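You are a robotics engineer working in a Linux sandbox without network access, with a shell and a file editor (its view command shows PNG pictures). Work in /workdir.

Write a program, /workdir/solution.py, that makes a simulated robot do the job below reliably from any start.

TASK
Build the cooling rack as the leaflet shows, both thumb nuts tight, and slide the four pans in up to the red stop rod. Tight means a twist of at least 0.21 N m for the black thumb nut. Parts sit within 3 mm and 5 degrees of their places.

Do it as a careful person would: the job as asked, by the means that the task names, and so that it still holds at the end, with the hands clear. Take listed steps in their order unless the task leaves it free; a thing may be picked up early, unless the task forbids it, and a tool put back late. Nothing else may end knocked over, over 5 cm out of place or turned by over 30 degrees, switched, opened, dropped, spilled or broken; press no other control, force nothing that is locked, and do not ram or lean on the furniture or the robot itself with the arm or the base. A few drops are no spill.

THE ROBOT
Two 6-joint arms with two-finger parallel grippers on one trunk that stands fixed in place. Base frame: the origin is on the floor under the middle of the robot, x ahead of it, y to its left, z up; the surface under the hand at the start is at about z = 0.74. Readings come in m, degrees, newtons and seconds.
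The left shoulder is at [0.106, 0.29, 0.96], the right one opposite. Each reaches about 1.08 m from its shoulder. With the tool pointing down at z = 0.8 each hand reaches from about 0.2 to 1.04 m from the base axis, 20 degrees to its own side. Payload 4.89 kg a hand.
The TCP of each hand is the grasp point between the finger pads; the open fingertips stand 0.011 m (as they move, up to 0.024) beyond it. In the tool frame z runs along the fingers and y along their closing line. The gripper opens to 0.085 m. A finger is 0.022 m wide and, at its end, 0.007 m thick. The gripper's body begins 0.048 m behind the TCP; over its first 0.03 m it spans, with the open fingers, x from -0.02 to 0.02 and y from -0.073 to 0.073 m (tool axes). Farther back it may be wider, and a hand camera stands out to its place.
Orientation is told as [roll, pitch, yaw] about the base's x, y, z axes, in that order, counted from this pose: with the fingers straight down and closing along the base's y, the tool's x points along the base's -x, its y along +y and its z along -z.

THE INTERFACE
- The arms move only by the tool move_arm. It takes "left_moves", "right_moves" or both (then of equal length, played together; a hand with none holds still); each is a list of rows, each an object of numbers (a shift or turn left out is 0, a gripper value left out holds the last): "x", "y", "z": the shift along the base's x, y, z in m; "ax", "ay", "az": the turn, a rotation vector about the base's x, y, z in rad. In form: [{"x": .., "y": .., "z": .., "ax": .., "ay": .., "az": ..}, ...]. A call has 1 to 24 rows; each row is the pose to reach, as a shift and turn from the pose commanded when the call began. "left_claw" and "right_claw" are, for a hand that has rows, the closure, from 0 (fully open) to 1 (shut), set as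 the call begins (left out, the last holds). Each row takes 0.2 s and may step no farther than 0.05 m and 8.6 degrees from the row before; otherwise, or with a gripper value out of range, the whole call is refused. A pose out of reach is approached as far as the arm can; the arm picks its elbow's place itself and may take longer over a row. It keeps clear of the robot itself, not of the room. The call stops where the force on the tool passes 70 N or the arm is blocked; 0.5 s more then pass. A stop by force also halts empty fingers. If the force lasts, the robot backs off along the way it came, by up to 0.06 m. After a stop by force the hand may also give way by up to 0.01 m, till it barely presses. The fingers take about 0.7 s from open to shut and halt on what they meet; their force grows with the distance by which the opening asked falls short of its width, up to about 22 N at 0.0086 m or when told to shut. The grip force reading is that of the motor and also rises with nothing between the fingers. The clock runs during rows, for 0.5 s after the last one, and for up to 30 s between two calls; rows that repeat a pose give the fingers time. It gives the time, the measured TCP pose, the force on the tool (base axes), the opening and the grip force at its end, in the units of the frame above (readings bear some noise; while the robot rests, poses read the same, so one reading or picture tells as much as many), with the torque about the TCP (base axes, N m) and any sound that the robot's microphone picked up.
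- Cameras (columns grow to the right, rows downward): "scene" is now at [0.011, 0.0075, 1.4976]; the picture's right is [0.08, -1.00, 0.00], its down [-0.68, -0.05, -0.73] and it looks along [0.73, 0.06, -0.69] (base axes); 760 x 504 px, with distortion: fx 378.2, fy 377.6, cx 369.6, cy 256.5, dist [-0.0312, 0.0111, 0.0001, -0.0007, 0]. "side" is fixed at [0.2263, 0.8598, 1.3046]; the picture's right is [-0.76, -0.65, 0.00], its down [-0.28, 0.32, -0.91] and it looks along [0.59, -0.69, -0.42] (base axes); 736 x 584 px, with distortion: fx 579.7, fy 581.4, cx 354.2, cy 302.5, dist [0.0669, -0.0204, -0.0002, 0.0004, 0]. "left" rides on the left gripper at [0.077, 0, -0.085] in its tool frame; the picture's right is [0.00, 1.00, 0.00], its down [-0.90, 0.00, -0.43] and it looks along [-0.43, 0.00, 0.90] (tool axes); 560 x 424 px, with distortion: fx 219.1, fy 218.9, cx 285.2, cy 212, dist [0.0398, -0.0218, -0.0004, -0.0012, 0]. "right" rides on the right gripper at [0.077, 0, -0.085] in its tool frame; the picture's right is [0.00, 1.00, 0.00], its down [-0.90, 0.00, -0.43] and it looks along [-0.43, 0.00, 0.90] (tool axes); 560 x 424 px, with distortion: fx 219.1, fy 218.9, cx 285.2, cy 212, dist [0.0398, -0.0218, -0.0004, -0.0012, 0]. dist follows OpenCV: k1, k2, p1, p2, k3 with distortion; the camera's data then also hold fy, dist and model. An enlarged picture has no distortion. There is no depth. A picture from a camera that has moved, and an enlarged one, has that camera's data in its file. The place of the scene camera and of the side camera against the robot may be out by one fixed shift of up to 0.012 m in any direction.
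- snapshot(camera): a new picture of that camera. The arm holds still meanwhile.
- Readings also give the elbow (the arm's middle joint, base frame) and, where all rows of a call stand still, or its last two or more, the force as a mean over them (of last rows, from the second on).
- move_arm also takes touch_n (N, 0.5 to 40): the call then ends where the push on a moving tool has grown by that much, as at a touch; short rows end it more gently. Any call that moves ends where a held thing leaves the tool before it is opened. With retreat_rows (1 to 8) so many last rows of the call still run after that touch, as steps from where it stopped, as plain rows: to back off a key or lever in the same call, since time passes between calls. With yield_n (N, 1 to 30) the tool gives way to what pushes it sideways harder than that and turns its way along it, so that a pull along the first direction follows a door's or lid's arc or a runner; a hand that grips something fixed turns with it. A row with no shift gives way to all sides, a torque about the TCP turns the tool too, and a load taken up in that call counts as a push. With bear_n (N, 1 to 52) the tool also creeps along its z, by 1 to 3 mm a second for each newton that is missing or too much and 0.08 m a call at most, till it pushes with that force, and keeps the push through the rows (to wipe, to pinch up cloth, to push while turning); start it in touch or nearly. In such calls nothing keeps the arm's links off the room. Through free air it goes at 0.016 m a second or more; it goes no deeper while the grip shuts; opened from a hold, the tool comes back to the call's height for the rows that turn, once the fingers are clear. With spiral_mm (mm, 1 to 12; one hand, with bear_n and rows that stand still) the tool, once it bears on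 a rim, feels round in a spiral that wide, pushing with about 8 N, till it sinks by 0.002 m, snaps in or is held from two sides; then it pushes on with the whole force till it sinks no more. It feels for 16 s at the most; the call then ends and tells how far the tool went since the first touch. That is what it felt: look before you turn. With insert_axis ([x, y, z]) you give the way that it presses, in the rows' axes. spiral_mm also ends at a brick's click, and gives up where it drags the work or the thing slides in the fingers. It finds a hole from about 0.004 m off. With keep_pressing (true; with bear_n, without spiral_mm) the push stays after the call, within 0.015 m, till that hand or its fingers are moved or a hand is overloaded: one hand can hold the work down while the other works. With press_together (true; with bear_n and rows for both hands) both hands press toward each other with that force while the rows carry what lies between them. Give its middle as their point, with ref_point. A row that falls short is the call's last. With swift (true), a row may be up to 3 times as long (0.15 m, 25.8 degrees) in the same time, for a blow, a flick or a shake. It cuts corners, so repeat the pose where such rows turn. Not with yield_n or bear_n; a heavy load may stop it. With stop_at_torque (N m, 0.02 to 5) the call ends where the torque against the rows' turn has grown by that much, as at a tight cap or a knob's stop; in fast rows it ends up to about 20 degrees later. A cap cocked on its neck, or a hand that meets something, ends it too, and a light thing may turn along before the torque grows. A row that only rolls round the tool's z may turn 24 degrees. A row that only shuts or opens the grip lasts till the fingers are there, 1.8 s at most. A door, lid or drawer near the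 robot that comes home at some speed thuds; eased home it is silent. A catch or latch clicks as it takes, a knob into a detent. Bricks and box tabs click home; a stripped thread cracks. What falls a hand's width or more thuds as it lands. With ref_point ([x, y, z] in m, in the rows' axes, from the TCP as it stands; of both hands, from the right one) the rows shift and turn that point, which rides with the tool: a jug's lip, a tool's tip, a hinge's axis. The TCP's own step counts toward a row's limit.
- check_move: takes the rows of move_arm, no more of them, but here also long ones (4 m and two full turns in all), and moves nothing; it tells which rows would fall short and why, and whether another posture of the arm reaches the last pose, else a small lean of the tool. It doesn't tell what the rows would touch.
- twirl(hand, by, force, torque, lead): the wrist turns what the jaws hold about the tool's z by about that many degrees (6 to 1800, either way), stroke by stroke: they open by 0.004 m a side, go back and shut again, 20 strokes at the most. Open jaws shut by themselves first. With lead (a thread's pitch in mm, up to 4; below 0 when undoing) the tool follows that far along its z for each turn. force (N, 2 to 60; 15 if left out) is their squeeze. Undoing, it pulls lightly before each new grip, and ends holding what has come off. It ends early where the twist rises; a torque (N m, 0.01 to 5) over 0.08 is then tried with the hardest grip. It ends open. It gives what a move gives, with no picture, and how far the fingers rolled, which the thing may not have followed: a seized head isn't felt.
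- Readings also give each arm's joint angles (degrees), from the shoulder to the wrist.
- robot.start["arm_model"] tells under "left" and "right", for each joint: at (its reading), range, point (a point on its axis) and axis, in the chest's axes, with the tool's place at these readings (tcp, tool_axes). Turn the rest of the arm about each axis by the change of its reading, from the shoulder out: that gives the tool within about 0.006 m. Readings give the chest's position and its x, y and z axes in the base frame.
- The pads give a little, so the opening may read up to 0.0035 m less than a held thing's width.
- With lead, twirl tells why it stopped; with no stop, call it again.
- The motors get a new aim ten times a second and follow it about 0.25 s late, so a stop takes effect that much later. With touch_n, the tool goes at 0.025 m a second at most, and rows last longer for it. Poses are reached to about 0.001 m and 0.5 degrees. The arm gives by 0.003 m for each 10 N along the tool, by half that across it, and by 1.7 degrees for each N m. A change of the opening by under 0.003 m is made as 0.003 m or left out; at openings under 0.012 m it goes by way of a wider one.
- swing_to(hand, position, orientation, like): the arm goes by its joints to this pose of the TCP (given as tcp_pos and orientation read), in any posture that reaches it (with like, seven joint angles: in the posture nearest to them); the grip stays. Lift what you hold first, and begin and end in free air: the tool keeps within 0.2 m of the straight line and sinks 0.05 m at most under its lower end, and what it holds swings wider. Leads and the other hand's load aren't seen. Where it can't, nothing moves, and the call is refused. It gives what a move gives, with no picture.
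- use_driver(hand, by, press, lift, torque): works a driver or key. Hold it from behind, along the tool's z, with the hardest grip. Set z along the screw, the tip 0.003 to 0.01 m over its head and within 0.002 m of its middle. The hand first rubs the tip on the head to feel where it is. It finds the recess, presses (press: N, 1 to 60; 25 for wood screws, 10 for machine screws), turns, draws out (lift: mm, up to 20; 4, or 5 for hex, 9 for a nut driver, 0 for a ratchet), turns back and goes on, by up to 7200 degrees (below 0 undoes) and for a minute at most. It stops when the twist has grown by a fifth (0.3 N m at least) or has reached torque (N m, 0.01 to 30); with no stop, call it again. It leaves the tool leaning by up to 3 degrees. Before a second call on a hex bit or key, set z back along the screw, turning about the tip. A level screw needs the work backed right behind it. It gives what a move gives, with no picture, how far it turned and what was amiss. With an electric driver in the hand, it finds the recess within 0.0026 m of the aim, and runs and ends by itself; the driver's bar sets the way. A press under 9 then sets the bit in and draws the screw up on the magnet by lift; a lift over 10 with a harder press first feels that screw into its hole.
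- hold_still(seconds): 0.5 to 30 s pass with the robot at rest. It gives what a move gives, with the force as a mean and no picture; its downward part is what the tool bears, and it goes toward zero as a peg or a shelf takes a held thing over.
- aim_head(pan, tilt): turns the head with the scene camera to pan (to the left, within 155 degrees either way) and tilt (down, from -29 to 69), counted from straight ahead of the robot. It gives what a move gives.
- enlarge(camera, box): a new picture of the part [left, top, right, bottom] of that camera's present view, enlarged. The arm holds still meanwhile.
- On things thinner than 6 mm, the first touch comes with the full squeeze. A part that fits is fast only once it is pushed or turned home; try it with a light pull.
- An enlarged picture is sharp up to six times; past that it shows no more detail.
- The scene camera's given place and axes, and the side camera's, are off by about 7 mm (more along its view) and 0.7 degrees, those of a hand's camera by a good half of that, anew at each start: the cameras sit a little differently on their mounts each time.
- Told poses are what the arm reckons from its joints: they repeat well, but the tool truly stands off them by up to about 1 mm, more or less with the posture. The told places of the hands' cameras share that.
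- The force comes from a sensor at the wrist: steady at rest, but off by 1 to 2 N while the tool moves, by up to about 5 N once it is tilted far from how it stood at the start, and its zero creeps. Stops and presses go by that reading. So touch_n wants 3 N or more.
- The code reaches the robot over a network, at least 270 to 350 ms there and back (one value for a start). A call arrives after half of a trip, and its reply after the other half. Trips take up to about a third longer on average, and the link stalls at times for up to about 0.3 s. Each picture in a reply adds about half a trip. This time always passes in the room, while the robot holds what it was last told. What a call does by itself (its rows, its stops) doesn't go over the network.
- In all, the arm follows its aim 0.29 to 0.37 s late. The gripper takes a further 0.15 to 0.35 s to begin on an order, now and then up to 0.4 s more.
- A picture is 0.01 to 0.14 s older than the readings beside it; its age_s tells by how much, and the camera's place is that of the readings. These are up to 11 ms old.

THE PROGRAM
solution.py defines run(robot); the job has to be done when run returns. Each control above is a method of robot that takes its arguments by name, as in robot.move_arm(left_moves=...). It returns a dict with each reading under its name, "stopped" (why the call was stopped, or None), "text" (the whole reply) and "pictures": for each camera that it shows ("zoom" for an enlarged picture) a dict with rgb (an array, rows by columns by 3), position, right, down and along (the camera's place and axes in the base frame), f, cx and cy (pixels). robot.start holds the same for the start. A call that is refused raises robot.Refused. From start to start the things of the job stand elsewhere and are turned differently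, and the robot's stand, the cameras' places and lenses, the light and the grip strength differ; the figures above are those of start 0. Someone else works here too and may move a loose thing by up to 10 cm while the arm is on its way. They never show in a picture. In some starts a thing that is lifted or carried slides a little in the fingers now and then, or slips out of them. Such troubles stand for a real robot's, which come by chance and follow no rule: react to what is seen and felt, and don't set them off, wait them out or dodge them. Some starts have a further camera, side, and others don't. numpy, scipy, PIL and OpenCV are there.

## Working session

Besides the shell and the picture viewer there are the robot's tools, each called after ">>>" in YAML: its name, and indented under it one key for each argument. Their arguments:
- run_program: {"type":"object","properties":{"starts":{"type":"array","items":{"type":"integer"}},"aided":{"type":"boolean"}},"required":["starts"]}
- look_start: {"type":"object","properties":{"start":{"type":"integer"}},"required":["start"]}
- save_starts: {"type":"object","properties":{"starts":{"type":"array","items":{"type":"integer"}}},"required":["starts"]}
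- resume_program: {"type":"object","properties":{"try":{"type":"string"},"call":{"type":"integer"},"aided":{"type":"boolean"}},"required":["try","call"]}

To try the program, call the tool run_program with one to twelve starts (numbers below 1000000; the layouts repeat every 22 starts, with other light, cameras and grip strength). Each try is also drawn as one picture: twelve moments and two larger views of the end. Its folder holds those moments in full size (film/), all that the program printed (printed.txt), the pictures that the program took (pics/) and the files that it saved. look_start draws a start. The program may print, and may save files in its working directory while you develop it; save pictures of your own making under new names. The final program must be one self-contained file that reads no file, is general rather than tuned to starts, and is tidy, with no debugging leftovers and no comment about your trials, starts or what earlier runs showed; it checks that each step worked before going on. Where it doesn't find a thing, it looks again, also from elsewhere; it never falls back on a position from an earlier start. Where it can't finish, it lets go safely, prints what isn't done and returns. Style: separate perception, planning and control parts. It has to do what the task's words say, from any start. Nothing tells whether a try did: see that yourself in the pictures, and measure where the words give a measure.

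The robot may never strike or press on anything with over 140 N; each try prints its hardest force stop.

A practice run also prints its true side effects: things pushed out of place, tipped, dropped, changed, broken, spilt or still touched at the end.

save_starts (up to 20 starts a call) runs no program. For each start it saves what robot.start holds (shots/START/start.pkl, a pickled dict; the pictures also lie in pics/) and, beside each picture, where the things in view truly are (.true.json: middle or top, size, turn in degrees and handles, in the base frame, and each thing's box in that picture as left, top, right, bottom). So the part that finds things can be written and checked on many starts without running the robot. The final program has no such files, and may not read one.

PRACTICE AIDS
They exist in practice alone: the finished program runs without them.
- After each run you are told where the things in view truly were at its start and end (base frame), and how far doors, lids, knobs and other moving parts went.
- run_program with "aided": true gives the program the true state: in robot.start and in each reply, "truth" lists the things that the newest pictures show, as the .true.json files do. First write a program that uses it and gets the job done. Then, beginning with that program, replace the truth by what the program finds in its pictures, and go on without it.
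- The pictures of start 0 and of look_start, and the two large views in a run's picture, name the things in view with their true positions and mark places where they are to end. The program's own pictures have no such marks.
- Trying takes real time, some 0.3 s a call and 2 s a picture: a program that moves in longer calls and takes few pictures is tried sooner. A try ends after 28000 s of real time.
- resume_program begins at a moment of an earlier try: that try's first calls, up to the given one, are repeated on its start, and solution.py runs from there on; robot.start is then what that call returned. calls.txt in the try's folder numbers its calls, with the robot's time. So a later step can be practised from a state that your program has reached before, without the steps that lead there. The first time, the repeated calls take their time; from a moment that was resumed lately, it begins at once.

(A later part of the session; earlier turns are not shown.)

```bash
cd /workdir && cat src/03* src/04*
```

```text
# ======================================================================================
# Perception, part 1: fitting a model's edges to pictures
# ======================================================================================

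def camera_pose(picture):
    axes = np.column_stack([picture["right"], picture["down"], picture["along"]])
    return make_pose(Rotation.from_matrix(axes).as_matrix(), picture["position"])


class View:
    """A picture without distortion, with the told pose of its camera and the mounts' corrections."""

    def __init__(self, camera, picture, mounts):
        self.camera, self.mounts, self.screens = camera, mounts, []
        self.told = camera_pose(picture)
        self.focal = np.array([picture["f"], picture.get("fy", picture["f"])], float)
        self.centre = np.array([picture["cx"], picture["cy"]], float)
        self.rgb = np.ascontiguousarray(picture["rgb"])
        if picture.get("dist") is not None:
            matrix = np.array([[self.focal[0], 0, self.centre[0]], [0, self.focal[1], self.centre[1]], [0, 0, 1]])
            self.rgb = cv2.undistort(self.rgb, matrix, np.asarray(picture["dist"], float))
        self.rgb = self.rgb.astype(np.float32)
        self.size = np.array(self.rgb.shape[1::-1])

    @property
    def pose(self):
        return self.told @ self.mounts[self.camera]

    def project(self, points):
        local = apply(inverse(self.pose), points)
        return self.centre + self.focal * local[..., :2] / np.maximum(local[..., 2:], 1e-4)

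    def shows(self, pixels, border=3):
        return np.all((pixels >= border) & (pixels <= self.size - 1 - border), axis=-1)

    def colours(self, pixels):
        """The colours at a two-dimensional array of pixel places."""
        return cv2.remap(self.rgb, pixels.astype(np.float32), None, cv2.INTER_LINEAR, borderMode=cv2.BORDER_REPLICATE)

    def on_level(self, pixels, z):
        """Where the rays through the pixels meet the height z."""
        flat = (np.asarray(pixels, float) - self.centre) / self.focal
        rays = np.concatenate([flat, np.ones_like(flat[..., :1])], axis=-1) @ self.pose[:3, :3].T
        return place(self.pose) + rays * (z - self.pose[2, 3]) / rays[..., 2:]


def lever(pivot, origin):
    """Turns a small step about the pivot into the same motion, told as a step about the origin."""
    matrix = np.eye(6)
    matrix[:3, 3:] = np.cross(np.eye(3), np.asarray(origin) - pivot).T
    return matrix


def freedom(pose, shifts, turns, about=None):
    """Columns of likely steps of a pose: shifts and turns along the axes of `about` (or its own)."""
    about = pose if about is None else about
    axes = np.kron(np.eye(2), about[:3, :3])
    return lever(place(about), place(pose)) @ axes @ np.diag([*shifts, *np.radians(turns)])


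class EdgeScan:
    """How strongly a view changes across each visible edge of a shape, up to `reach` to either side."""

    def __init__(self, view, shape, pose, reach, screens=()):
        eye = place(view.pose)
        points, tangents = shape.edges(apply(inverse(pose), eye))
        points, tangents = apply(pose, points), tangents @ pose[:3, :3].T
        seen = view.shows(view.project(points))
        seen &= np.abs(np.sum(unit(points - eye) * tangents, axis=1)) < 0.97
        for screen, screen_pose in [(shape, pose), *screens, *view.screens]:
            seen[seen] = ~screen.hides(screen_pose, eye, points[seen])
        self.view, self.points, self.count = view, points[seen], int(seen.sum())
        if self.count:
            self._scan(tangents[seen], place(pose), reach)

    def _scan(self, tangents, origin, reach):
        view, points = self.view, self.points
        self.pixels = view.project(points)
        along = unit(view.project(points + 1e-4 * tangents) - self.pixels)
        self.across = along[:, ::-1] * (1, -1)
        pull = np.column_stack([np.sum((view.project(points + 1e-5 * axis) - self.pixels) * self.across, axis=1)
                                for axis in (X, Y, Z)]) / 1e-5
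        self.slopes = np.hstack([pull, np.cross(points - origin, pull)])
        self.scale = float(np.median(np.linalg.norm(pull, axis=1)))
        self.half = int(np.clip(reach * self.scale, 4, 150)) + 2
        offsets = np.arange(-self.half, self.half + 1)
        line = self.pixels[:, None] + offsets[None, :, None] * self.across[:, None]
        stride = float(np.clip(0.0006 * self.scale, 0.7, 1.5))
        profile = np.mean([view.colours(line + k * stride * along[:, None]) for k in range(-2, 3)], axis=0)
        change = np.linalg.norm(ndimage.gaussian_filter1d(profile, 1.0, axis=1, order=1, mode="nearest"), axis=2)
        self.change = change
        self.strength = change ** 2 / (change ** 2 + (1.5 + 0.02 * profile.mean(axis=2)) ** 2)

    def support(self, steps, blur):
        """For each trial step of the pose, the mean edge strength found under the shape's edges."""
        width = max(0.7, blur * self.scale)
        table = ndimage.maximum_filter1d(self.strength, 2 * int(width / 2) + 1, axis=1)
        table = ndimage.gaussian_filter1d(table, width, axis=1, mode="nearest")
        table[:, [0, -1]] = table.mean()
        rows = np.arange(0, self.count, 1 + self.count // 400)
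        columns = np.clip(np.rint(steps @ self.slopes[rows].T).astype(int) + self.half, 0, 2 * self.half)
        return table[rows, columns].mean(axis=1)

    def nearest(self, window):
        """For each edge, the offset in pixels of the picture's edge next to it, and that edge's strength."""
        change, rows = self.change, np.arange(self.count)
        peaks = (change[:, 1:-1] >= change[:, :-2]) & (change[:, 1:-1] > change[:, 2:])
        closeness = np.exp(-0.5 * (np.arange(1 - self.half, self.half) / max(1.5, window * self.scale)) ** 2)
        best = np.argmax(peaks * closeness * self.strength[:, 1:-1] * change[:, 1:-1] ** 0.3, axis=1)
        before, peak, after = (change[rows, best + k] for k in range(3))
        fraction = np.clip(0.5 * (after - before) / np.maximum(2 * peak - before - after, 1e-6), -0.5, 0.5)
        return best + 1 + fraction - self.half, self.strength[rows, best + 1] * peaks[rows, best]

    def equations(self, window):
        """Normal equations for the step that lays the shape's edges on the picture's."""
        offsets, strength = self.nearest(window)
        weights = strength ** 2 / (1 + (offsets / max(0.8, 0.5 * window * self.scale)) ** 2) ** 2
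        weights *= min(1.0, 150 / self.count)
        return (self.slopes.T * weights) @ self.slopes, (self.slopes.T * weights) @ offsets

    def matched(self):
        """How many of the edges have an edge of the picture right on them."""
        offsets, strength = self.nearest(0.0006)
        return int(np.sum((np.abs(offsets) < max(1.0, 0.0006 * self.scale)) & (strength > 0.4)))


# A measured pose, the share of the model's edges that bear it out, and how many were in view.
Fit = namedtuple("Fit", "pose share count")
FEWEST_EDGES = 8


def search_pose(view, shape, pose, spread, screens):
    """The best pose within the spread, by a narrowing random search."""
    moves = spread[:3].T[:, None] + np.cross(spread[3:].T[:, None], box_corners(shape.bounds) @ pose[:3, :3].T)
    extent = float(np.sqrt(np.sum(moves ** 2, axis=(0, 2)).max()))
    scan = EdgeScan(view, shape, pose, 2.5 * extent, screens)
    if scan.count < FEWEST_EDGES:
        return pose
    random = np.random.default_rng(0)
    trials, blur = random.normal(size=(1500, 6)), extent / 4
    sizes = np.sqrt(np.mean(np.sum(moves ** 2, axis=2), axis=1))
    while True:
        score = scan.support(trials @ spread.T, blur)
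        best = trials[np.argsort(0.002 * np.sum(trials ** 2, axis=1) - score)[:60]]
        if blur < 0.0004:
            return nudged(pose, spread @ best[0])
        trials = np.vstack([best, np.repeat(best, 15, axis=0)
                            + random.normal(size=(900, 6)) * np.minimum(0.5, blur / (sizes + 1e-9))])
        blur *= 0.7


def settle_pose(view, shape, pose, guess, spread, screens):
    """Least-squares fit, begun at the pose and drawn toward the guess where the picture leaves it open."""
    state = np.linalg.lstsq(spread, difference(guess, pose), rcond=None)[0]
    for window in (0.002, 0.0015, 0.001, 0.001, 0.0007, 0.0005, 0.0005):
        scan = EdgeScan(view, shape, pose, 2 * window, screens)
        if scan.count < FEWEST_EDGES:
            return Fit(pose, 0.0, scan.count)
        stiffness, pull = scan.equations(window)
        state += np.linalg.solve(np.eye(6) + spread.T @ stiffness @ spread, spread.T @ pull - state)
        pose = nudged(guess, spread @ state)
    return Fit(pose, scan.matched() / scan.count, scan.count)


def fit_pose(view, shape, guess, spread, screens=()):
    """Where a shape stands, given a guess and the spread of the guess's error."""
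    seeds = [guess, search_pose(view, shape, guess, spread, screens)]
    near, far = (settle_pose(view, shape, search_pose(view, shape, seed, spread / 4, screens), guess, spread, screens)
                 for seed in seeds)
    return far if far.share > near.share else near


def fit_likeliest(view, shape, guesses, screens):
    """The fit from the first of the guesses (pose and spread), unless a later one is clearly better."""
    best = None
    for guess, spread in guesses:
        fit = fit_pose(view, shape, guess, spread, screens)
        if best is None or fit.share > best.share + 0.05:
            best = fit
    return best


def fit_in_hand(view, shape, tool, grip, screens):
    """Where a held shape is: as it was gripped, or slid out of the fingers, or swung round between them."""
    pads = tool @ shift(z=0.012)
    slid = [pads @ shift(z=out) @ turn(Y, swing) @ inverse(pads) @ tool @ grip
            for out, swing in [(0, 0), (0.006, 0), (0.012, 0), *((0.002, swing) for swing in (-7, 7, -14, 14, -22, 22, -32, 32))]]
    guesses = [(pose, freedom(pose, (0.0035, 0.0006, 0.0035), (0.6, 2.5, 0.6), pads)) for pose in slid]
    return fit_likeliest(view, shape, guesses, screens)


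# A shape with a guess of its pose and the spread of that guess. Each of its sightings is the told pose of a
# camera and the shape's pose in that camera's axes.
Landmark = namedtuple("Landmark", "shape guess spread sightings")


def best_mount(landmarks, doubt_m, doubt_deg):
    """The correction of a camera's told pose with which its sightings agree best with each other and the guesses.

    Also gives the landmarks' poses and how far, in metres, the sightings still disagree.
    """
    scales = np.repeat([doubt_m, math.radians(doubt_deg)], 3)
    seen = []
    for index, landmark in enumerate(landmarks):
        corners = box_corners(landmark.shape.bounds)
        seen += [(index, corners, told, unit(apply(pose, corners))) for told, pose in landmark.sightings]

    def unpack(state):
        mount, *steps = state.reshape(-1, 6)
        return nudged(np.eye(4), scales * mount), [nudged(landmark.guess, landmark.spread @ step)
                                                   for landmark, step in zip(landmarks, steps)]

    def misses(state):
        mount, poses = unpack(state)
        return np.ravel([np.cross(apply(inverse(told @ mount) @ poses[index], corners), rays)
                         for index, corners, told, rays in seen])

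    best = least_squares(lambda state: np.concatenate([misses(state) / 0.0003, state]),
                         np.zeros(6 + 6 * len(landmarks)), loss="soft_l1", f_scale=2).x
    return (*unpack(best), float(np.sqrt(np.mean(misses(best) ** 2))))
# ======================================================================================
# Perception, part 2: finding things on the table
# ======================================================================================

CELL = 0.003
# The share of a model's edges that has to be borne out, from afar and from close by.
GOOD_SHARE, CLOSE_SHARE = 0.55, 0.7

# The ways in which a thing can rest on a level top, each with the turns to try.
RESTS = {"leaflet": [(np.eye(4), range(-30, 31, 5))],
         "base": [(shift(z=BASE_HEIGHT), range(-60, 61, 5))],
         "holder": [(shift(z=HOLDER_HEIGHT), range(-90, 90, 6))],
         "frame": [(shift(z=0.012) @ turn(X, -92), range(0, 360, 8)), (shift(z=0.0242) @ turn(X, 90), range(0, 360, 8))],
         "rod": [(shift(z=0.013) @ turn(Y, 92.4), range(0, 360, 5))],
         "bar": [(np.eye(4), range(0, 180, 5)), (shift(z=0.014) @ turn(Y, 90), range(0, 360, 5)),
                 (shift(z=BAR_TOP) @ turn(Y, 180), range(0, 180, 5))],
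         "nut": [(np.eye(4), [0]), (shift(z=NUT_HEIGHT) @ turn(Y, 180), [0]),
                 (shift(z=NUT_RADIUS) @ turn(Y, 90), range(0, 360, 20))],
         "pan": [(np.eye(4), range(0, 180, 6))]}


def level_grid(half, step):
    """Points on a level square round the origin; rows run along x and columns along y."""
    ticks = np.arange(-round(half / step), round(half / step) + 1) * step
    return ticks[:, None, None] * X + ticks[None, :, None] * Y


def colour_masks(view, table_z):
    """Sorts the pixels by colour. The table top serves as the reference, so the light's tint drops out."""
    logs = np.log(cv2.GaussianBlur(view.rgb, (0, 0), 1.0) + 4)
    tones = np.stack([logs[..., 0] - logs[..., 1], logs[..., 2] - logs[..., 1], logs[..., 1]], axis=-1)
    pixels = view.project((0.87, 0, table_z) + level_grid(0.25, 0.005) * (1, 2.4, 1))
    columns, rows = pixels[view.shows(pixels)].astype(int).T
    samples = tones[rows, columns] if len(rows) else tones.reshape(-1, 3)
    samples = samples[samples[:, 2] >= np.percentile(samples[:, 2], 30)]
    table = np.median(samples[samples[:, 1] <= np.percentile(samples[:, 1], 60)], axis=0)
    red, blue, light = np.moveaxis(tones - table, -1, 0)
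    grey = (blue > 0.33) & (red > -0.34) & (red < 0.04)
    return {"table": (np.abs(red) < 0.09) & (blue < 0.16) & (light > -0.7),
            "wood": (red + 0.25 * blue > 0.09) & (red > 0.04) & (red < 0.35) & (light > -1.3),
            "red": red > 0.45, "blue": red < -0.34, "dark": grey & (light < -0.15), "pale": grey & (light > -0.3)}


def changes(view, earlier):
    """The pixels in which a view differs from an earlier one of the same spot."""
    now, then = (np.log(cv2.GaussianBlur(each.rgb, (0, 0), 1.3) + 12) for each in (view, earlier))
    change = np.abs(now - then - np.median(now - then, axis=(0, 1))).max(axis=2)
    changed = (change > max(0.08, 6 * np.median(change))).astype(np.uint8)
    return cv2.morphologyEx(changed, cv2.MORPH_CLOSE, cv2.getStructuringElement(cv2.MORPH_ELLIPSE, (13, 13))) > 0


def paint(canvas, polygons):
    for polygon in polygons:
        cv2.fillConvexPoly(canvas, cv2.convexHull(np.rint(np.clip(polygon, -2e3, 2e3) * 16).astype(np.int32)), 1, shift=4)
    return canvas


def silhouette(view, shapes):
    """The pixels that the shapes, each at its pose, cover."""
    polygons = [view.project(apply(pose, hull)) for shape, pose in shapes for hull in shape.hulls]
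    return paint(np.zeros(view.rgb.shape[:2], np.uint8), polygons) > 0


def table_outline(view, table_z):
    """The corners of the table top, or None if it is not in view."""
    mask = cv2.morphologyEx(colour_masks(view, table_z)["table"].astype(np.uint8), cv2.MORPH_OPEN, np.ones((3, 3)))
    count, labels, stats, _ = cv2.connectedComponentsWithStats(mask)
    if count < 2 or stats[1:, 4].max() < 3000:
        return None
    large = 1 + np.flatnonzero(stats[1:, 4] > 0.05 * stats[1:, 4].max())
    spots = view.on_level(np.argwhere(np.isin(labels, large))[:, ::-1], table_z)
    return cv2.boxPoints(cv2.minAreaRect(spots[:, :2].astype(np.float32)))


def template(shape, pose, eye):
    """Weights for the map cells round the origin: plus where the shape covers them from the eye, minus beside it."""
    polygons = []
    for hull in shape.hulls:
        rays = apply(pose, hull) - eye
        polygons.append((eye - rays * eye[2] / rays[:, 2:])[:, 1::-1] / CELL)
    half = int(min(np.abs(np.vstack(polygons)).max(), 250)) + 7
    inside = paint(np.zeros((2 * half + 1,) * 2, np.uint8), [polygon + half for polygon in polygons])
    away = cv2.distanceTransform(1 - inside, cv2.DIST_L2, 3)
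    beside = (away > 1.5) & (away < 5)
    return (inside / inside.sum() - 0.5 * beside / beside.sum()).astype(np.float32)


class Survey:
    """Brings the world up to date with some views: follows what has stayed and seeks what has not.

    `earlier` are the same views from a time when nothing was missing; `zoom` takes a closer view of some points.
    """

    def __init__(self, world, views, rough=False, earlier=(), zoom=None):
        self.world, self.views, self.earlier, self.zoom = world, views, dict(zip(views, earlier)), zoom
        self.doubts = ((0.01, 0.007, 0.008), (0.8, 0.8, 2.5)) if rough else ((0.005, 0.005, 0.002), (0.4, 0.4, 2.5))
        self.masks = {view: colour_masks(view, world.table_z) for view in views}

    def update(self):
        """A thing that shows neither where it was nor elsewhere may be covered, so it keeps its place, unseen."""
        world = self.world
        known = [thing for thing in world.things if thing.carrier is None and thing.pose is not None]
        gone = {thing: thing.pose for thing in known if not self.stays(thing)}
        for thing in gone:
            world.lose(thing, thing.pose)
        for thing, pose in gone.items():
            found = self.seek(thing)
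            world.put(thing, pose if found is None else found, seen=found is not None)
        self.seek_missing()

    def seek_missing(self):
        """The large things come first, so that what they cover is ruled out for the small ones."""
        world = self.world
        missing = [thing for thing in world.things if thing.carrier is None and not thing.seen]
        for thing in sorted(missing, key=lambda thing: -norm(np.ptp(world.whole_shape(thing).bounds, axis=0))):
            if thing.pose is None or not (self.stays(thing) and thing.seen):
                found = self.seek(thing)
                if found is not None:
                    world.put(thing, found)

    def best_view(self, shape, pose):
        points = apply(pose, shape.points)
        return max(self.views, key=lambda view: np.mean([view.shows(view.project(points), border) for border in (3, 40)]))

    def fit(self, thing, guess):
        """The fit of a thing with its riders; it counts for nothing where the colour is wrong."""
        shape, screens = self.world.whole_shape(thing), self.world.surroundings(thing)
        view = self.best_view(shape, guess)
        about = shift(*apply(guess, shape.bounds.mean(axis=0)))
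        fit = fit_pose(view, shape, guess, freedom(guess, *self.doubts, about), screens)
        covered = silhouette(view, [(shape, fit.pose)]) & ~silhouette(view, screens)
        if self.world.riders(thing) or not covered.any() or self.masks[view][thing.colour][covered].mean() > 0.35:
            return fit
        return fit._replace(share=0.0)

    def stays(self, thing):
        fit = self.fit(thing, thing.pose)
        if fit.count < 0.15 * len(thing.shape.points):
            return True
        if fit.share >= GOOD_SHARE:
            self.world.put(thing, thing.pose if close(fit.pose, thing.pose, 0.003, 1.5) else fit.pose)
        return fit.share >= GOOD_SHARE

    def evidence(self, view, thing):
        """For each pixel: 1 where the thing's colour shows, -1 where another does, 0 where nothing can be told."""
        world, coloured = self.world, self.masks[view][thing.colour]
        covered = silhouette(view, world.surroundings(thing))
        others = [] if thing.colour == "red" else world.obstacles(thing, *world.riders(thing), world.base)
        doubtful = silhouette(view, others)
        if thing.colour in ("dark", "wood"):
            edge = np.vstack([np.linspace(a, b, 30) for a, b in itertools.combinations(world.table_outline, 2)])
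            edge = np.column_stack([edge, np.full(len(edge), world.table_z)])
            beyond = paint(np.zeros(covered.shape, np.uint8), [view.project(edge)]) == 0
            covered, doubtful = covered | beyond, doubtful | beyond
        if view in self.earlier:
            doubtful &= ~changes(view, self.earlier[view])
        return (coloured & ~doubtful).astype(np.float32) - (~coloured & ~covered)

    def matches(self, view, signs, shape, rest, yaws, z):
        """Scores and poses of the shape laid over each larger patch of its colour."""
        middle = apply(rest, shape.bounds.mean(axis=0))
        poses = [turn(Z, yaw) @ shift(*-middle[:2]) @ rest for yaw in yaws]
        _, _, stats, centres = cv2.connectedComponentsWithStats((cv2.blur(signs, (3, 3)) > 0.5).astype(np.uint8))
        for label in 1 + np.argsort(-stats[1:, 4])[:8]:
            spot = view.on_level(centres[label], z + middle[2]) - middle[2] * Z
            if self.world.from_edge(spot) < 0:
                continue
            eye = place(view.pose) - spot
            templates = [template(shape, pose, eye) for pose in poses]
            if stats[label, 4] < 0.15 * silhouette(view, [(shape, shift(*spot) @ poses[0])]).sum():
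                continue
            play = int(min(0.5 * stats[label, 2:4].max() * norm(eye) / view.focal[0], 0.15) / CELL) + 3
            half = play + max(len(weights) for weights in templates) // 2
            cells = view.project(spot + level_grid(half * CELL, CELL)).astype(np.float32)
            cells = cv2.remap(signs, cells, None, cv2.INTER_LINEAR)
            for pose, weights in zip(poses, templates):
                first = half - play - len(weights) // 2
                window = cells[first:len(cells) - first, first:len(cells) - first]
                _, score, _, (column, row) = cv2.minMaxLoc(cv2.matchTemplate(window, weights, cv2.TM_CCORR))
                yield score, shift(*spot) @ shift((row - play) * CELL, (column - play) * CELL) @ pose

    def guesses(self, thing, rests, z, count=6):
        """The likeliest poses of a thing that rests on the level z, by its colour and outline."""
        found, best = [], []
        for view in self.views:
            signs = self.evidence(view, thing)
            for rest, yaws in rests:
                found += self.matches(view, signs, thing.shape, rest, yaws, z)
        found.sort(key=lambda match: -match[0])
        for pose in [pose for score, pose in found if score > max(0.25, found[0][0] - 0.5)]:
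            if len(best) < count and not any(close(pose, other, 0.02, 13) for other in best):
                best.append(pose)
        return best

    def seek(self, thing):
        """Where the thing is, or None."""
        if self.zoom and thing in self.world.parts:
            return self.seek_fallen(thing)
        if thing is self.world.holder and self.world.riders(thing):
            guesses = self.holder_guesses()
        else:
            guesses = self.guesses(thing, RESTS[thing.kind][:1], self.world.table_z)
        fits = [self.fit(thing, guess) for guess in guesses]
        fits = [fit for fit in fits if fit.share >= GOOD_SHARE and fit.count >= 0.15 * len(thing.shape.points)]
        return max(fits, key=lambda fit: fit.share).pose if fits else None

    def seek_fallen(self, part):
        """Takes a close look at each likely spot for a part that may lie any way up and on top of other things."""
        middle = part.shape.bounds.mean(axis=0)
        guesses = self.guesses(part, RESTS[part.kind], self.world.table_z, 70)
        groups = [[hint] for hint in part.hints]
        while guesses and len(groups) < 5:
            away = [norm(apply(guess, middle) - apply(guesses[0], middle)) > 0.05 for guess in guesses]
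            groups.append([guess for guess, far in zip(guesses, away) if not far][:20])
            guesses = list(itertools.compress(guesses, away))
        best = Fit(None, 0.62, 0)
        for group in groups:
            if best.share < 0.8:
                fit = self.fit_fallen(self.zoom(extent(part.shape, *group)), part, group)
                best = fit if fit.share > best.share and fit.count >= 0.2 * len(part.shape.points) else best
        return best.pose

    def fit_fallen(self, view, part, guesses):
        def fitted(pose, shifts, turns):
            about = shift(*apply(pose, part.shape.bounds.mean(axis=0)))
            return fit_pose(view, part.shape, pose, freedom(pose, shifts, turns, about), self.world.obstacles(part))

        def merit(fit):
            return fit.share * fit.count / (fit.count + 0.1 * len(part.shape.points))

        propped = [self.propped(part, guess, place(view.pose)) for guess in guesses]
        guesses = guesses + [pose for pose, guess in zip(propped, guesses) if not close(pose, guess, 0.003, 2)]
        fits = sorted((fitted(guess, (0.005, 0.005, 0.001), (0.5, 0.5, 5)) for guess in guesses), key=merit)
        best = fits[-1]
        for fit in fits[-8:] if best.share < 0.92 else []:
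            for tilt in (9, 5, 2):
                fit = max(fit, fitted(fit.pose, (0.004, 0.004, 0.003), (tilt, tilt, tilt)), key=merit)
            best = fit if merit(fit) > max(merit(best), merit(fits[-1]) + 0.05) else best
        return best

    def propped(self, part, pose, eye):
        """How a part that seems to lie on the table at the pose would lie on the low things that are there."""
        middle = apply(pose, part.shape.bounds.mean(axis=0))
        offsets, slopes = apply(pose, part.shape.skin) - middle, level_grid(0.4, 0.02).reshape(-1, 3)
        for rise in np.arange(0, 0.04, 0.002):
            spot = middle + rise * (eye - middle) / (eye - middle)[2]
            sunk = self.world.ground(spot + offsets, part) - (spot + offsets)[:, 2]
            lifts = (sunk - slopes @ offsets.T).max(axis=1)
            if lifts.min() < 0.001:
                tilt = nudged(shift(*spot), np.concatenate([np.zeros(3), np.cross(slopes[lifts.argmin()], Z)]))
                return tilt @ shift(*-middle) @ pose
        return pose

    def holder_guesses(self):
        """The holder is mostly hidden by the frames, so it is found by the red rod that stands in it."""
        holder, rod = self.world.holder, Thing("rod", "red")

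        def agreement(pose):
            view = self.best_view(holder.shape, pose)
            riders = silhouette(view, [(part.shape, pose @ part.slot) for part in self.world.riders(holder)])
            bare = silhouette(view, [(holder.shape, pose)]) & ~riders
            masks = self.masks[view]
            return (masks["wood"][bare].sum() - masks["table"][riders | bare].sum()) / max(1, bare.sum())

        spots = self.guesses(rod, [(np.eye(4), [0])], self.world.table_z + HOLDER_HEIGHT)[:1]
        poses = [spot @ turn(Z, yaw) @ inverse(HOLDER_SLOTS["rod"][0]) for spot in spots for yaw in range(0, 360, 4)]
        return sorted(poses, key=agreement)[-5:]

    def landmark(self, thing):
        """A thing as these views show it, with the guess that it lies level on the table."""
        guess = flat_pose(*thing.pose[:2, 3], self.world.table_z, yaw_of(thing.pose)) @ RESTS[thing.kind][0][0]
        shape = self.world.whole_shape(thing)
        view = self.best_view(shape, thing.pose)
        return Landmark(shape, guess, freedom(guess, (0.1, 0.1, 0.0003), (0.02, 0.02, 10)),
                        [(view.told, inverse(view.pose) @ thing.pose)])
```

```bash
cd /workdir && cat src/05* src/06*
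```

```text
# ======================================================================================
# Planning: grasps, the legs by which a part gets to its seat, and clear routes
# ======================================================================================

# The tool's pose in the part's axes, the part's width there, and the opening to come with.
Grasp = namedtuple("Grasp", "pose width opening cost")
# A pose at which a part is taken or left. Free travel begins or ends at that pose shifted by `entry`.
Station = namedtuple("Station", "kind pose entry cost")
# One hand at a station, with the grasp of that index; `twin` is the part's symmetry that it makes use of.
Stance = namedtuple("Stance", "cost hand index grasp twin station")
# One carry, with the stance of the hand that takes over if it ends in the air.
Leg = namedtuple("Leg", "pick put taker")
# A part in a hand, taken from the pose `origin`. In the tool's axes, `grip` is the part's pose and `bias` is by
# how much the hand's camera misjudges it.
Hold = namedtuple("Hold", "hand part grip grasp origin bias", defaults=[None, None])
# A way to turn a nut: by one hand, from the first heading down to the last.
Stroke = namedtuple("Stroke", "hand grasp first last")

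STAND_OFF = 0.06
FINGER_HALF = 0.011
PAN_WALL_LEAN, PAN_FLOAT = 22.6, 0.007


def pinch(tip, heading, lean, roll, width, play, cost=0.0, axes=np.eye(4)):
    """The grasp whose fingertips end at `tip`."""
    return Grasp(axes @ tool_pose(tip, heading, lean, roll) @ shift(z=-tip_reach(width)), width, width + play, cost)


def corner_drop(lean):
    """How far the corner of a leaning finger reaches below the middle of its tip."""
    return FINGER_HALF * abs(math.sin(math.radians(lean)))


def frame_grasps():
    """By the top rail near either end; a lying frame also across two ledges, from either face."""
    grasps = [Grasp(tool_pose((x, 0, 0.177), heading, lean), 0.012, 0.03, abs(lean - 30) / 30)
              for x, heading in ((-0.035, 0), (0.035, 180)) for lean in (15, 30, 45)]
    for lean, heading in itertools.product((0, 25), (0, 180)):
        grasps += [pinch((0, 0, depth + corner_drop(lean)), heading, lean, 0, width, 0.014, 3, shift(z=z) @ turn(X, angle))
                   for angle, z, depth, width in ((90, 0.0858, 0.007, 0.0405), (-90, 0.0918, -0.02, 0.0525))]
    return grasps


def rod_grasps():
    """Deep in the fingers near the top; a lying rod with the fingertips."""
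    grasps = [Grasp(tool_pose((0, 0, 0.155), 0, lean), 0.012, 0.03, abs(lean - 45) / 30) for lean in (35, 45, 55)]
    return grasps + [pinch((0.005 - corner_drop(90 - lean), 0, z), 0, lean, roll, 0.012, 0.02, 3)
                     for z, lean in ((0.15, 60), (0.06, 90), (0.06, 115)) for roll in (0, 180)]


def bar_grasps():
    """By the handle; a bar on its side or back by whatever faces up."""
    grasps = [pinch((0, y, BAR_PLATE + 0.0025 + corner_drop(lean)), 90, lean, 0, 0.016, 0.02, abs(lean - 25) / 40 - 30 * y)
              for y, lean in ((0, 15), (0, 30), (0, 42), (-0.025, 30))]
    for lean, heading in itertools.product((0, 25), (90, -90)):
        grasps += [pinch((0, y, depth + corner_drop(lean)), heading, lean, 0, 0.028, 0.016, 3, shift(z=0.014) @ turn(Y, angle))
                   for angle, y, depth in ((90, -0.03, -0.011), (90, 0.03, -0.011), (180, -0.03, -0.004))]
    return grasps


def nut_grasps():
    """Across the rim and as deep as the table allows, whichever way up the nut lies."""
    def by_corner(lean, roll, cost, rest):
        corner = (-0.005 + 0.002 * (lean > 30) if lean else -FINGER_HALF, 0, 0.002)
        tip = apply(shift(*corner) @ turn(Y, -lean), FINGER_HALF * X)
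        return pinch(tip, 0, lean, roll, 2 * NUT_RADIUS, 0.012, cost, inverse(rest))

    upright, upturned, on_edge = (rest for rest, _ in RESTS["nut"])
    steep = [(45, 0), (45, 180)]
    return ([by_corner(lean, roll, (lean / 25) ** 2, upright) for lean, roll in [(0, 0), (15, 0), (22, 0), (30, 0), *steep]]
            + [by_corner(lean, roll, 1, upturned) for lean, roll in [(0, 0), (25, 0), *steep]]
            + [pinch((0.0085, 0, 0.004), 0, 0, roll, width, 0.012, 1, inverse(on_edge))
               for roll, width in ((0, 2 * NUT_RADIUS), (180, 2 * NUT_RADIUS), (90, NUT_HEIGHT), (-90, NUT_HEIGHT))])


def pan_grasps():
    """By the middle of a long or a short wall, with the fingers sloping as the wall does."""
    return [pinch((-wall, 0, 0.007), 0, PAN_WALL_LEAN, roll, 0.004, 0.012, cost, turn(Z, yaw))
            for wall, yaw, cost in ((0.0578, 0, 0), (0.0849, 90, 1)) for roll in (90, -90)]


GRASPS = {"frame": frame_grasps(), "rod": rod_grasps(), "bar": bar_grasps(), "nut": nut_grasps(), "pan": pan_grasps()}
TURNING_GRASPS = [pinch((0, 0, 0.0026 + corner_drop(lean)), 0, lean, 0, 2 * NUT_RADIUS, 0.012, (lean / 25) ** 2)
                  for lean in (0, 15, 22, 30)]
TWINS = {kind: np.array([turn(Z, 360 * k / count) for k in range(count)])
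         for kind, count in (("frame", 1), ("rod", 24), ("bar", 2), ("nut", 24), ("pan", 2))}
ENTRIES = {"frame": 0.03 * Z, "rod": 0.03 * Z, "bar": 0.035 * Z, "nut": 0.026 * Z, "pan": PAN_FLOAT * Z - 0.15 * X}
LIFT = 0.035 * Z


def stance_tool(stance, part_pose=None):
    return (stance.station.pose if part_pose is None else part_pose) @ stance.twin @ stance.grasp.pose


def backed(tool, distance=STAND_OFF):
    return tool @ shift(z=-distance)


def look_pose(target, distance, heading, lean, roll):
    """A tool pose from which the hand's camera sees the target beside the fingers."""
    return tool_pose(target, heading, lean, roll) @ shift(*(distance * (0.12 * X - Z) - CAMERA_PLACE))


def swing_and_twist(pose):
    """Splits a pose's rotation into a swing (a level rotation vector) after a twist about z."""
    axis = np.cross(Z, pose[:3, 2])
    swing = unit(axis) * math.atan2(norm(axis), pose[2, 2])
    return swing, yaw_of(nudged(pose, np.concatenate([np.zeros(3), -swing])))


def sweep(start, goal, vias, long_way):
    """Closely spaced poses along the vias; the turning is done between the first via and the last."""
    corners = np.array([place(start), *vias, place(goal)])
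    (swing, twist), (last_swing, last_twist) = swing_and_twist(start), swing_and_twist(goal)
    change = wrap(last_twist - twist)
    change -= math.copysign(360, change) * long_way
    lengths = np.linalg.norm(np.diff(corners, axis=0), axis=1) + 1e-6
    turning = lengths * ([0, *[1] * (len(vias) - 1), 0] if len(vias) > 1 else 1)
    turning /= turning.sum()
    angle = math.hypot(change, math.degrees(norm(last_swing - swing)))
    times = np.concatenate([[0], np.cumsum(np.maximum(lengths / 0.01, turning * angle / 3))])
    ticks = np.linspace(0, times[-1], math.ceil(times[-1]) + 1)
    shares = np.interp(ticks, times, np.concatenate([[0], np.cumsum(turning)]))[:, None]
    poses = np.tile(np.eye(4), (len(ticks), 1, 1))
    poses[:, :3, 3] = np.column_stack([np.interp(ticks, times, column) for column in corners.T])
    poses[:, :3, :3] = (Rotation.from_rotvec(swing + shares * (last_swing - swing))
                        * Rotation.from_rotvec(np.radians(twist + shares * change) * Z)).as_matrix()
    return poses


def detours(start, goal):
    """Lists of via points between two places: straight, over or in front of what is in the way, or rising late."""
    top, front = max(start[2], goal[2]), min(start[0], goal[0])
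    over = {((x0, start[1], z), (x1, goal[1], z))
            for z in (min(start[2], goal[2]), top, top + 0.03, top + 0.08, top + 0.15, top + 0.24)
            for x in (front, front - 0.08, front - 0.18)
            for x0, x1 in ((x, x), (start[0], x), (x, goal[0]), (start[0], goal[0]))}
    late = {((x0, start[1], z), (x, y, z), (x, y, goal[2]))
            for radius in (0, 0.07, 0.12, 0.17) for x, y, _ in goal + radius * spokes(8)[2:7]
            for x0 in (start[0], x) for z in (start[2], start[2] + 0.015) if z < goal[2] - 0.03}
    return [(), *sorted(over | late)]


class Planner:
    """Works out what the arms can reach without touching anything. `tools` holds the hands' present poses."""

    MARGIN = 0.015

    def __init__(self, world, arms, tools):
        self.world, self.arms, self.tools = world, arms, tools
        self.failed_grips = []

    def room(self, centres, radii, left_out):
        """For each set of balls, its distance from the table and from the things on it."""
        world = self.world
        (front, right), (_, left) = world.table_outline.min(axis=0), world.table_outline.max(axis=0)
        to_table = np.maximum(centres[..., 2] - world.table_z, front - centres[..., 0])
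        to_sides = np.minimum(centres[..., 1] - right, left - centres[..., 1]) + 0.35
        to_things = np.min([shape.distance(pose, centres, radii + 2 * self.MARGIN)
                            for shape, pose in world.obstacles(*left_out)] + [to_sides], axis=0)
        return (to_table - radii).min(axis=1), (to_things - radii).min(axis=1)

    def body(self, hand, poses, opening):
        arm = self.arms[hand]
        return arm.balls(poses, arm.posture(poses).links, opening)

    def apart(self, body, other):
        """For each pose of a body, its distance from all poses of another."""
        distances = cdist(body[0].reshape(-1, 3), other[0].reshape(-1, 3)) - np.tile(other[1], len(other[0]))
        return (distances.min(axis=1).reshape(len(body[0]), -1) - body[1]).min(axis=1)

    def clearance(self, hand, poses, opening, hold=None):
        """For each tool pose, the distance of the arm, the hand and its load from everything else."""
        left_out = [hold.part] if hold else []
        bodies = [self.body(hand, poses, opening)]
        if hold:
            skin = apply(hold.grip, hold.part.shape.skin)
            bodies.append((apply_each(poses, skin), np.zeros(len(skin))))
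        other = self.body(OTHER[hand], self.tools[OTHER[hand]][None], 0.03)
        return np.min([[*self.room(*body, left_out), self.apart(body, other)] for body in bodies], axis=(0, 1))

    def reaches(self, hand, poses, ease=6):
        posture = self.arms[hand].posture(np.asarray(poses))
        least = min(ease, posture.ease[0] - 1)
        return posture.ease[-1] > ease and posture.ease.min() > least and np.all(np.abs(np.diff(posture.spin)) < 90)

    def burden(self, corners, loaded):
        """The length of a way; with a load, it counts for more the higher it runs, and much more off the table."""
        points = np.vstack([np.linspace(a, b, 4) for a, b in zip(corners, corners[1:])])
        inside = np.array([self.world.from_edge(point) for point in points])
        risks = loaded * (10 * (points[:, 2] - self.world.table_z) + 60 * np.clip(0.09 - inside, 0, 0.15))
        return float(np.linalg.norm(np.diff(points, axis=0), axis=1) @ (1 + (risks[1:] + risks[:-1]) / 2))

    def route(self, hand, start, goal, opening, hold=None):
        """Closely spaced tool poses from the start to the goal, or None. An upright load stays upright."""
        if not self.reaches(hand, [goal]):
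            return None
        upright = hold and max(tilt_of(start @ hold.grip), tilt_of(goal @ hold.grip)) < 45
        guide = hold.grip if upright else TOOL_DOWN
        at_ends = self.clearance(hand, np.array([start, goal]), opening, hold) - 0.002
        first, last = place(start @ guide), place(goal @ guide)
        scattered = (first, last) + np.random.default_rng(0).normal((-0.05, 0, 0.05), 0.09, (120, 2, 3))
        ways = [vias for group in (detours(first, last), scattered)
                for vias in sorted(group, key=lambda vias: self.burden([first, *vias, last], hold is not None))]
        for vias, long_way in itertools.product(ways, (False, True)):
            poses = sweep(start @ guide, goal @ guide, vias, long_way) @ inverse(guide)
            if self.reaches(hand, poses):
                growth = 0.001 * np.arange(len(poses))
                needed = np.minimum(np.minimum(at_ends[0] + growth, at_ends[1] + growth[::-1]), self.MARGIN)
                if all(np.all(self.clearance(hand, poses[::step], opening, hold) > needed[::step]) for step in (5, 1)):
                    return poses
        return None

    def ratings(self, hand, tools, grasp, part, entries):
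        """How awkward it is to come to each of the tool poses and to leave it again; infinite if it cannot be done."""
        trials = np.stack([tools, backed(tools, STAND_OFF / 3), backed(tools), tools], axis=1)
        trials[:, 3, :3, 3] += entries
        posture = self.arms[hand].posture(trials.reshape(-1, 4, 4))
        ease, spin = posture.ease.reshape(-1, 4), posture.spin.reshape(-1, 4)
        fine = np.flatnonzero((ease.min(axis=1) > 10) & (np.ptp(spin, axis=1) < 90))
        costs = np.full(len(tools), np.inf)
        if len(fine):
            body = self.body(hand, trials[fine].reshape(-1, 4, 4), grasp.opening)
            to_table, to_things = (room.reshape(-1, 4).min(axis=1) for room in self.room(*body, [part]))
            cost = (grasp.cost + (np.maximum(45 - ease[fine].min(axis=1), 0) / 15) ** 2 + np.abs(spin[fine, 0]) / 300
                    + (np.maximum(0.02 - to_things, 0) / 0.01) ** 2)
            costs[fine] = np.where(np.minimum(to_table, to_things) > 0.0005, cost, np.inf)
        return costs

    def stances(self, part, grasps, stations):
        """For each station, the ways of holding the part there."""
        twins, found = TWINS[part.kind], [[] for _ in stations]
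        poses = np.concatenate([station.pose @ twins for station in stations])
        entries = np.repeat([station.entry for station in stations], len(twins), axis=0)
        for hand, (index, grasp) in itertools.product(HANDS, enumerate(grasps)):
            costs = np.concatenate([self.ratings(hand, poses[k:k + 500] @ grasp.pose, grasp, part, entries[k:k + 500])
                                    for k in range(0, len(poses), 500)]).reshape(len(stations), -1)
            for station, row, stances in zip(stations, costs, found):
                stances += [Stance(row[k], hand, index, grasp, twins[k], station)
                            for k in np.argsort(row)[:4] if np.isfinite(row[k])]
        return found

    def clear_poses(self, part, poses):
        skin = part.shape.skin
        _, to_things = self.room(apply_each(np.array(poses), skin), np.zeros(len(skin)), [part])
        return [pose for pose, room in zip(poses, to_things) if room > self.MARGIN]

    def table_stations(self, part, goal, rests):
        """Free spots on the table at which to set the part down in each of the rests, near to its way."""
        world, front, found = self.world, self.world.table_outline[:, 0].min(), []
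        corners = box_corners(part.shape.bounds)
        for rest, yaws in rests:
            centred = shift(*-apply(rest, corners.mean(axis=0))[:2]) @ rest
            yaws = range(0, max(yaws) + 1, 45)
            step = 0.03 if len(yaws) <= 4 else 0.06
            poses = [flat_pose(x, y, world.table_z, yaw) @ centred for yaw in yaws
                     for x in np.arange(front + 0.085, front + 0.3, step) for y in np.arange(-0.54, 0.55, step)]
            stations = [Station("table", pose, LIFT, 6 + 3 * gap(part.pose, pose)[0] + 2.5 * gap(pose, goal)[0])
                        for pose in self.clear_poses(part, poses) if min(map(world.from_edge, apply(pose, corners))) > 0.005]
            found += sorted(stations, key=lambda station: station.cost)[:min(150, 40 * len(yaws))]
        return found

    def air_stations(self, part, tilts):
        """Poses in front of the rack at which the part can go from one hand to the other."""
        world, stations = self.world, []
        centred = shift(*-part.shape.bounds.mean(axis=0))
        for (back, height), (axis, tilt) in itertools.product(((0.2, 0.16), (0.26, 0.24)), tilts):
            poses = [flat_pose(world.base.pose[0, 3] - back, 0, world.table_z + height, yaw) @ turn(axis, tilt) @ centred
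                     for yaw in range(0, 360, 45)]
            stations += [Station("air", pose, 0 * Z, 8 + 5 * height + abs(tilt) / 90) for pose in self.clear_poses(part, poses)]
        return stations

    def waypoints(self, part, goal):
        """Ever longer lists of stations at which to change the grasp."""
        yield []
        rests = RESTS[part.kind]
        if tilt_of(part.pose) < 30:
            yield self.air_stations(part, [(X, 0)]) if part.kind in HOLDER_SLOTS else self.table_stations(part, goal, rests[:1])
        tilts = [(X, 0), *itertools.product((X, Y), (45, -45, 90, -90, 135))]
        yield self.table_stations(part, goal, rests) + self.air_stations(part, [] if part.kind == "nut" else tilts)

    def can_pass(self, giver, taker):
        if giver.station.kind == "table":
            return True
        if giver.hand == taker.hand:
            return False
        bodies = [self.body(stance.hand, np.array([stance_tool(stance), backed(stance_tool(stance))]), stance.grasp.opening)
                  for stance in (giver, taker)]
        return self.apart(*[(centres, 1.3 * radii) for centres, radii in bodies]).min() > 0.008

    def onward(self, ends, groups):
        """For each hand and grasp: the least cost of getting the part home, where to bring it next, and who takes over."""
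        best = {}

        def offer(cost, put, taker):
            if cost < best.get((put.hand, put.index), (np.inf,))[0]:
                best[put.hand, put.index] = cost, put, taker

        for end in ends:
            offer(end.cost, end, None)
        for group in groups * 2:
            takers = sorted(((taker.cost + best[taker.hand, taker.index][0], taker) for taker in group
                             if (taker.hand, taker.index) in best), key=lambda entry: entry[0])[:12]
            for giver, (cost, taker) in itertools.product(group, takers):
                cost += giver.cost + giver.station.cost
                if cost < best.get((giver.hand, giver.index), (np.inf,))[0] and self.can_pass(giver, taker):
                    offer(cost, giver, taker)
        return best

    def can_carry(self, part, pick, put):
        tool, hand, grasp = stance_tool(pick), pick.hand, pick.grasp
        hold = Hold(hand, part, inverse(grasp.pose), grasp)
        return (self.route(hand, self.tools[hand], backed(tool), grasp.opening) is not None
                and self.route(hand, shift(*pick.station.entry) @ tool, shift(*put.station.entry) @ stance_tool(put),
                               grasp.width, hold) is not None)

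    def way_out(self, part):
        """The shift that frees a part: upward, or to the front where it is under something."""
        skin, ways = apply(part.pose, part.shape.skin), np.array([LIFT, ENTRIES["pan"]])
        _, rooms = self.room(skin + ways[:, None], np.zeros(len(skin)), [part])
        return ways[np.argmax(rooms > 0.002)]

    def resting_places(self, hold):
        """Poses at which the held part could be left, the best first: where it was taken, then on the table."""
        part = hold.part
        stations = [Station("table", hold.origin, LIFT, 0), *self.table_stations(part, part.pose, RESTS[part.kind])]
        groups = self.stances(part, [hold.grasp._replace(pose=inverse(hold.grip))], stations)
        stances = [stance for group in groups for stance in group if stance.hand == hold.hand]
        return [stance.station.pose @ stance.twin
                for stance in sorted(stances, key=lambda stance: stance.cost + stance.station.cost)]

    def next_leg(self, part, goal, hold=None):
        """The cost of the whole way to the seat at `goal` and its first leg; None if there is no way."""
        grasps = GRASPS[part.kind] + ([hold.grasp._replace(pose=inverse(hold.grip))] if hold else [])
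        picks, ends = self.stances(part, grasps, [Station("start", part.pose, self.way_out(part), 0),
                                                  Station("seat", goal, ENTRIES[part.kind], 0)])
        picks = [pick._replace(cost=pick.cost + 3 * sum(close(stance_tool(pick), tool, 0.015, 20) for tool in self.failed_grips))
                 for pick in picks]
        for stations in self.waypoints(part, goal):
            best = self.onward(ends, self.stances(part, grasps, stations) if stations else [])
            if hold and (hold.hand, len(grasps) - 1) in best:
                cost, put, taker = best[hold.hand, len(grasps) - 1]
                return cost, Leg(None, put, taker)
            options = [(pick.cost + best[pick.hand, pick.index][0], Leg(pick, *best[pick.hand, pick.index][1:]))
                       for pick in picks if not hold and (pick.hand, pick.index) in best]
            for cost, leg in sorted(options, key=lambda option: option[0])[:6]:
                if self.can_carry(part, leg.pick, leg.put):
                    return cost, leg
        return None

    def stroke(self, nut, pose):
        """The handiest way to turn a nut that sits at the pose; None if there is none."""
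        headings, options = np.arange(-360, 361, 5), []
        for hand, grasp in itertools.product(HANDS, TURNING_GRASPS):
            tools = np.array([pose @ turn(Z, heading) @ grasp.pose for heading in headings])
            posture = self.arms[hand].posture(shift(z=0.02) @ tools)
            _, room = self.room(*self.body(hand, tools, grasp.opening), [nut])
            runs, count = ndimage.label((posture.ease > 16) & (room > 0.0005))
            for run in (headings[runs == label + 1] for label in range(count)):
                span = min(np.ptp(run), 300 if grasp.cost == 0 else 140)
                if span >= 40:
                    options.append((600 / span + grasp.cost, Stroke(hand, grasp, run.mean() + span / 2, run.mean() - span / 2)))
        return min(options, key=lambda option: option[0])[1] if options else None
# ======================================================================================
# Control, part 1: the robot's calls
# ======================================================================================

class Setback(Exception):
    """Something did not go as planned; the step may be tried again."""


# The longest step of one row, in metres and degrees.
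TRAVEL, CARRY, NEAR, CREEP = (0.045, 8.0), (0.028, 6.0), (0.012, 4.0), (0.002, 1.0)
ROWS_PER_CALL = 24
SHARPEST_ZOOM = 6


def paced(poses, pace):
    """Rows along the poses, slowed at both ends and at bends."""
    poses = [poses[0]] + [pose for a, b in zip(poses, poses[1:]) for pose in between(a, b, 0.011, 4)]
    steps = np.array([difference(a, b) for a, b in zip(poses, poses[1:])])
    lengths, angles = np.linalg.norm(steps[:, :3], axis=1), np.degrees(np.linalg.norm(steps[:, 3:], axis=1))
    bends = np.linalg.norm(np.diff(unit(steps[:, :3]), axis=0, prepend=0, append=0), axis=1)
    bends = ndimage.gaussian_filter1d(bends[1:] + bends[:-1], 2.5, mode="constant") / 2
    durations = np.max([lengths / pace[0], angles / pace[1], lengths * np.minimum(bends, 0.25) / 0.003], axis=0)
    times = np.concatenate([[0], np.cumsum(durations + 1e-6)])
    marks = np.interp(np.linspace(0, times[-1], math.ceil(times[-1]) + 1)[1:-1], times, np.arange(len(poses)))
    return [nudged(poses[int(mark)], steps[int(mark)] * (mark % 1)) for mark in marks] + [poses[-1]]


class Rig:
    """Moves the hands and takes the pictures. `tools` follows the poses that the hands were last told."""

    def __init__(self, robot):
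        self.robot, self.readings = robot, robot.start
        self.mounts = {camera: np.eye(4) for camera in ("scene", *HANDS)}
        self.lenses = {camera: View(camera, robot.start["pictures"][camera], self.mounts) for camera in self.mounts}
        self.tools = {hand: self.measured(hand) for hand in HANDS}
        self.brackets = {hand: (inverse(self.tools[hand]) @ self.lenses[hand].told, 1) for hand in HANDS}

    def call(self, name, **arguments):
        try:
            return getattr(self.robot, name)(**arguments)
        except self.robot.Refused as refusal:
            raise Setback(f"{name} was refused: {refusal}") from refusal

    def measured(self, hand):
        rotation = Rotation.from_euler("xyz", self.readings[f"{hand}_orientation"], degrees=True).as_matrix()
        return make_pose(rotation, self.readings[f"{hand}_tcp_pos"]) @ TOOL_DOWN

    def width(self, hand):
        return self.readings[f"{hand}_width"]

    def twist(self, hand, pivot):
        """The torque on the tool about the upright line through the pivot."""
        arm = place(self.measured(hand)) - pivot
        return float(self.readings[f"{hand}_moment"][2] + np.cross(arm, self.readings[f"{hand}_force"])[2])

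    def play(self, hand, rows, opening=None, **options):
        """Sends the poses as rows; tells whether the hand got to the last one without being stopped."""
        if opening is not None:
            options[f"{hand}_claw"] = float(np.clip(1 - opening / WIDEST_OPENING, 0, 1))
        for batch in np.array_split(np.array(rows), math.ceil(len(rows) / ROWS_PER_CALL)):
            steps = [difference(self.tools[hand], pose).tolist() for pose in batch]
            options[f"{hand}_moves"] = [dict(zip(("x", "y", "z", "ax", "ay", "az"), step)) for step in steps]
            self.readings = self.call("move_arm", **options)
            measured, short = self.measured(hand), "out of reach" in self.readings["text"]
            trust = 1.0 if self.readings["stopped"] or short else 0.0 if options.get("swift") else 0.25
            self.tools[hand] = nudged(batch[-1], trust * difference(batch[-1], measured))
            if short and not close(batch[-1], measured, 0.002, 1):
                raise Setback(f"the {hand} arm fell short")
            if self.readings["stopped"]:
                return False
        return True

    def move(self, hand, poses, pace, opening=None, **options):
        return self.play(hand, paced([self.tools[hand], *poses], pace), opening, **options)

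    def grip(self, hand, opening):
        """Sets the fingers and waits till they stand; gives the width between them."""
        for _ in range(4):
            before = self.width(hand)
            self.play(hand, [self.tools[hand]], opening)
            squeezing = opening == 0 and self.readings[f"{hand}_finger_force"] > 10
            if squeezing or min(abs(self.width(hand) - opening), abs(self.width(hand) - before)) < 0.001:
                break
        return self.width(hand)

    def view(self, camera, picture):
        view = View(camera, picture, self.mounts)
        if camera in HANDS:
            bracket, count = self.brackets[camera]
            step = difference(bracket, inverse(self.measured(camera)) @ view.told)
            self.brackets[camera] = nudged(bracket, step / (count + 1)), count + 1
            self.tools[camera] = nudged(self.tools[camera], 0.6 * difference(self.tools[camera], self.tool_in(view)))
        view.screens = [(hand_screen(self.width(hand)), self.tools[hand]) for hand in HANDS]
        return view

    def tool_in(self, view):
        """The pose of the tool that carried the view's camera; this is steadier than the tool's own reading."""
        return view.told @ inverse(self.brackets[view.camera][0])

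    def glance(self, camera):
        self.lenses[camera] = self.view(camera, self.call("snapshot", camera=camera)["pictures"][camera])
        return self.lenses[camera]

    def look(self, camera, points, margin=0.015):
        """An enlarged view that takes in the points."""
        lens = copy.copy(self.lenses[camera])
        if camera in HANDS:
            lens.told = self.tools[camera] @ self.brackets[camera][0]
        around = np.reshape(points, (-1, 1, 3)) + margin * np.vstack([np.eye(3), -np.eye(3)])
        pixels = np.clip(lens.project(around.reshape(-1, 3)), 0, lens.size)
        half = lens.size * max(1 / SHARPEST_ZOOM, *(np.ptp(pixels, axis=0) / lens.size)) / 2
        middle = np.clip((pixels.min(axis=0) + pixels.max(axis=0)) / 2, half, lens.size - half)
        box = np.concatenate([middle - half, middle + half]).round().astype(int).tolist()
        return self.view(camera, self.call("enlarge", camera=camera, box=box)["pictures"]["zoom"])
```

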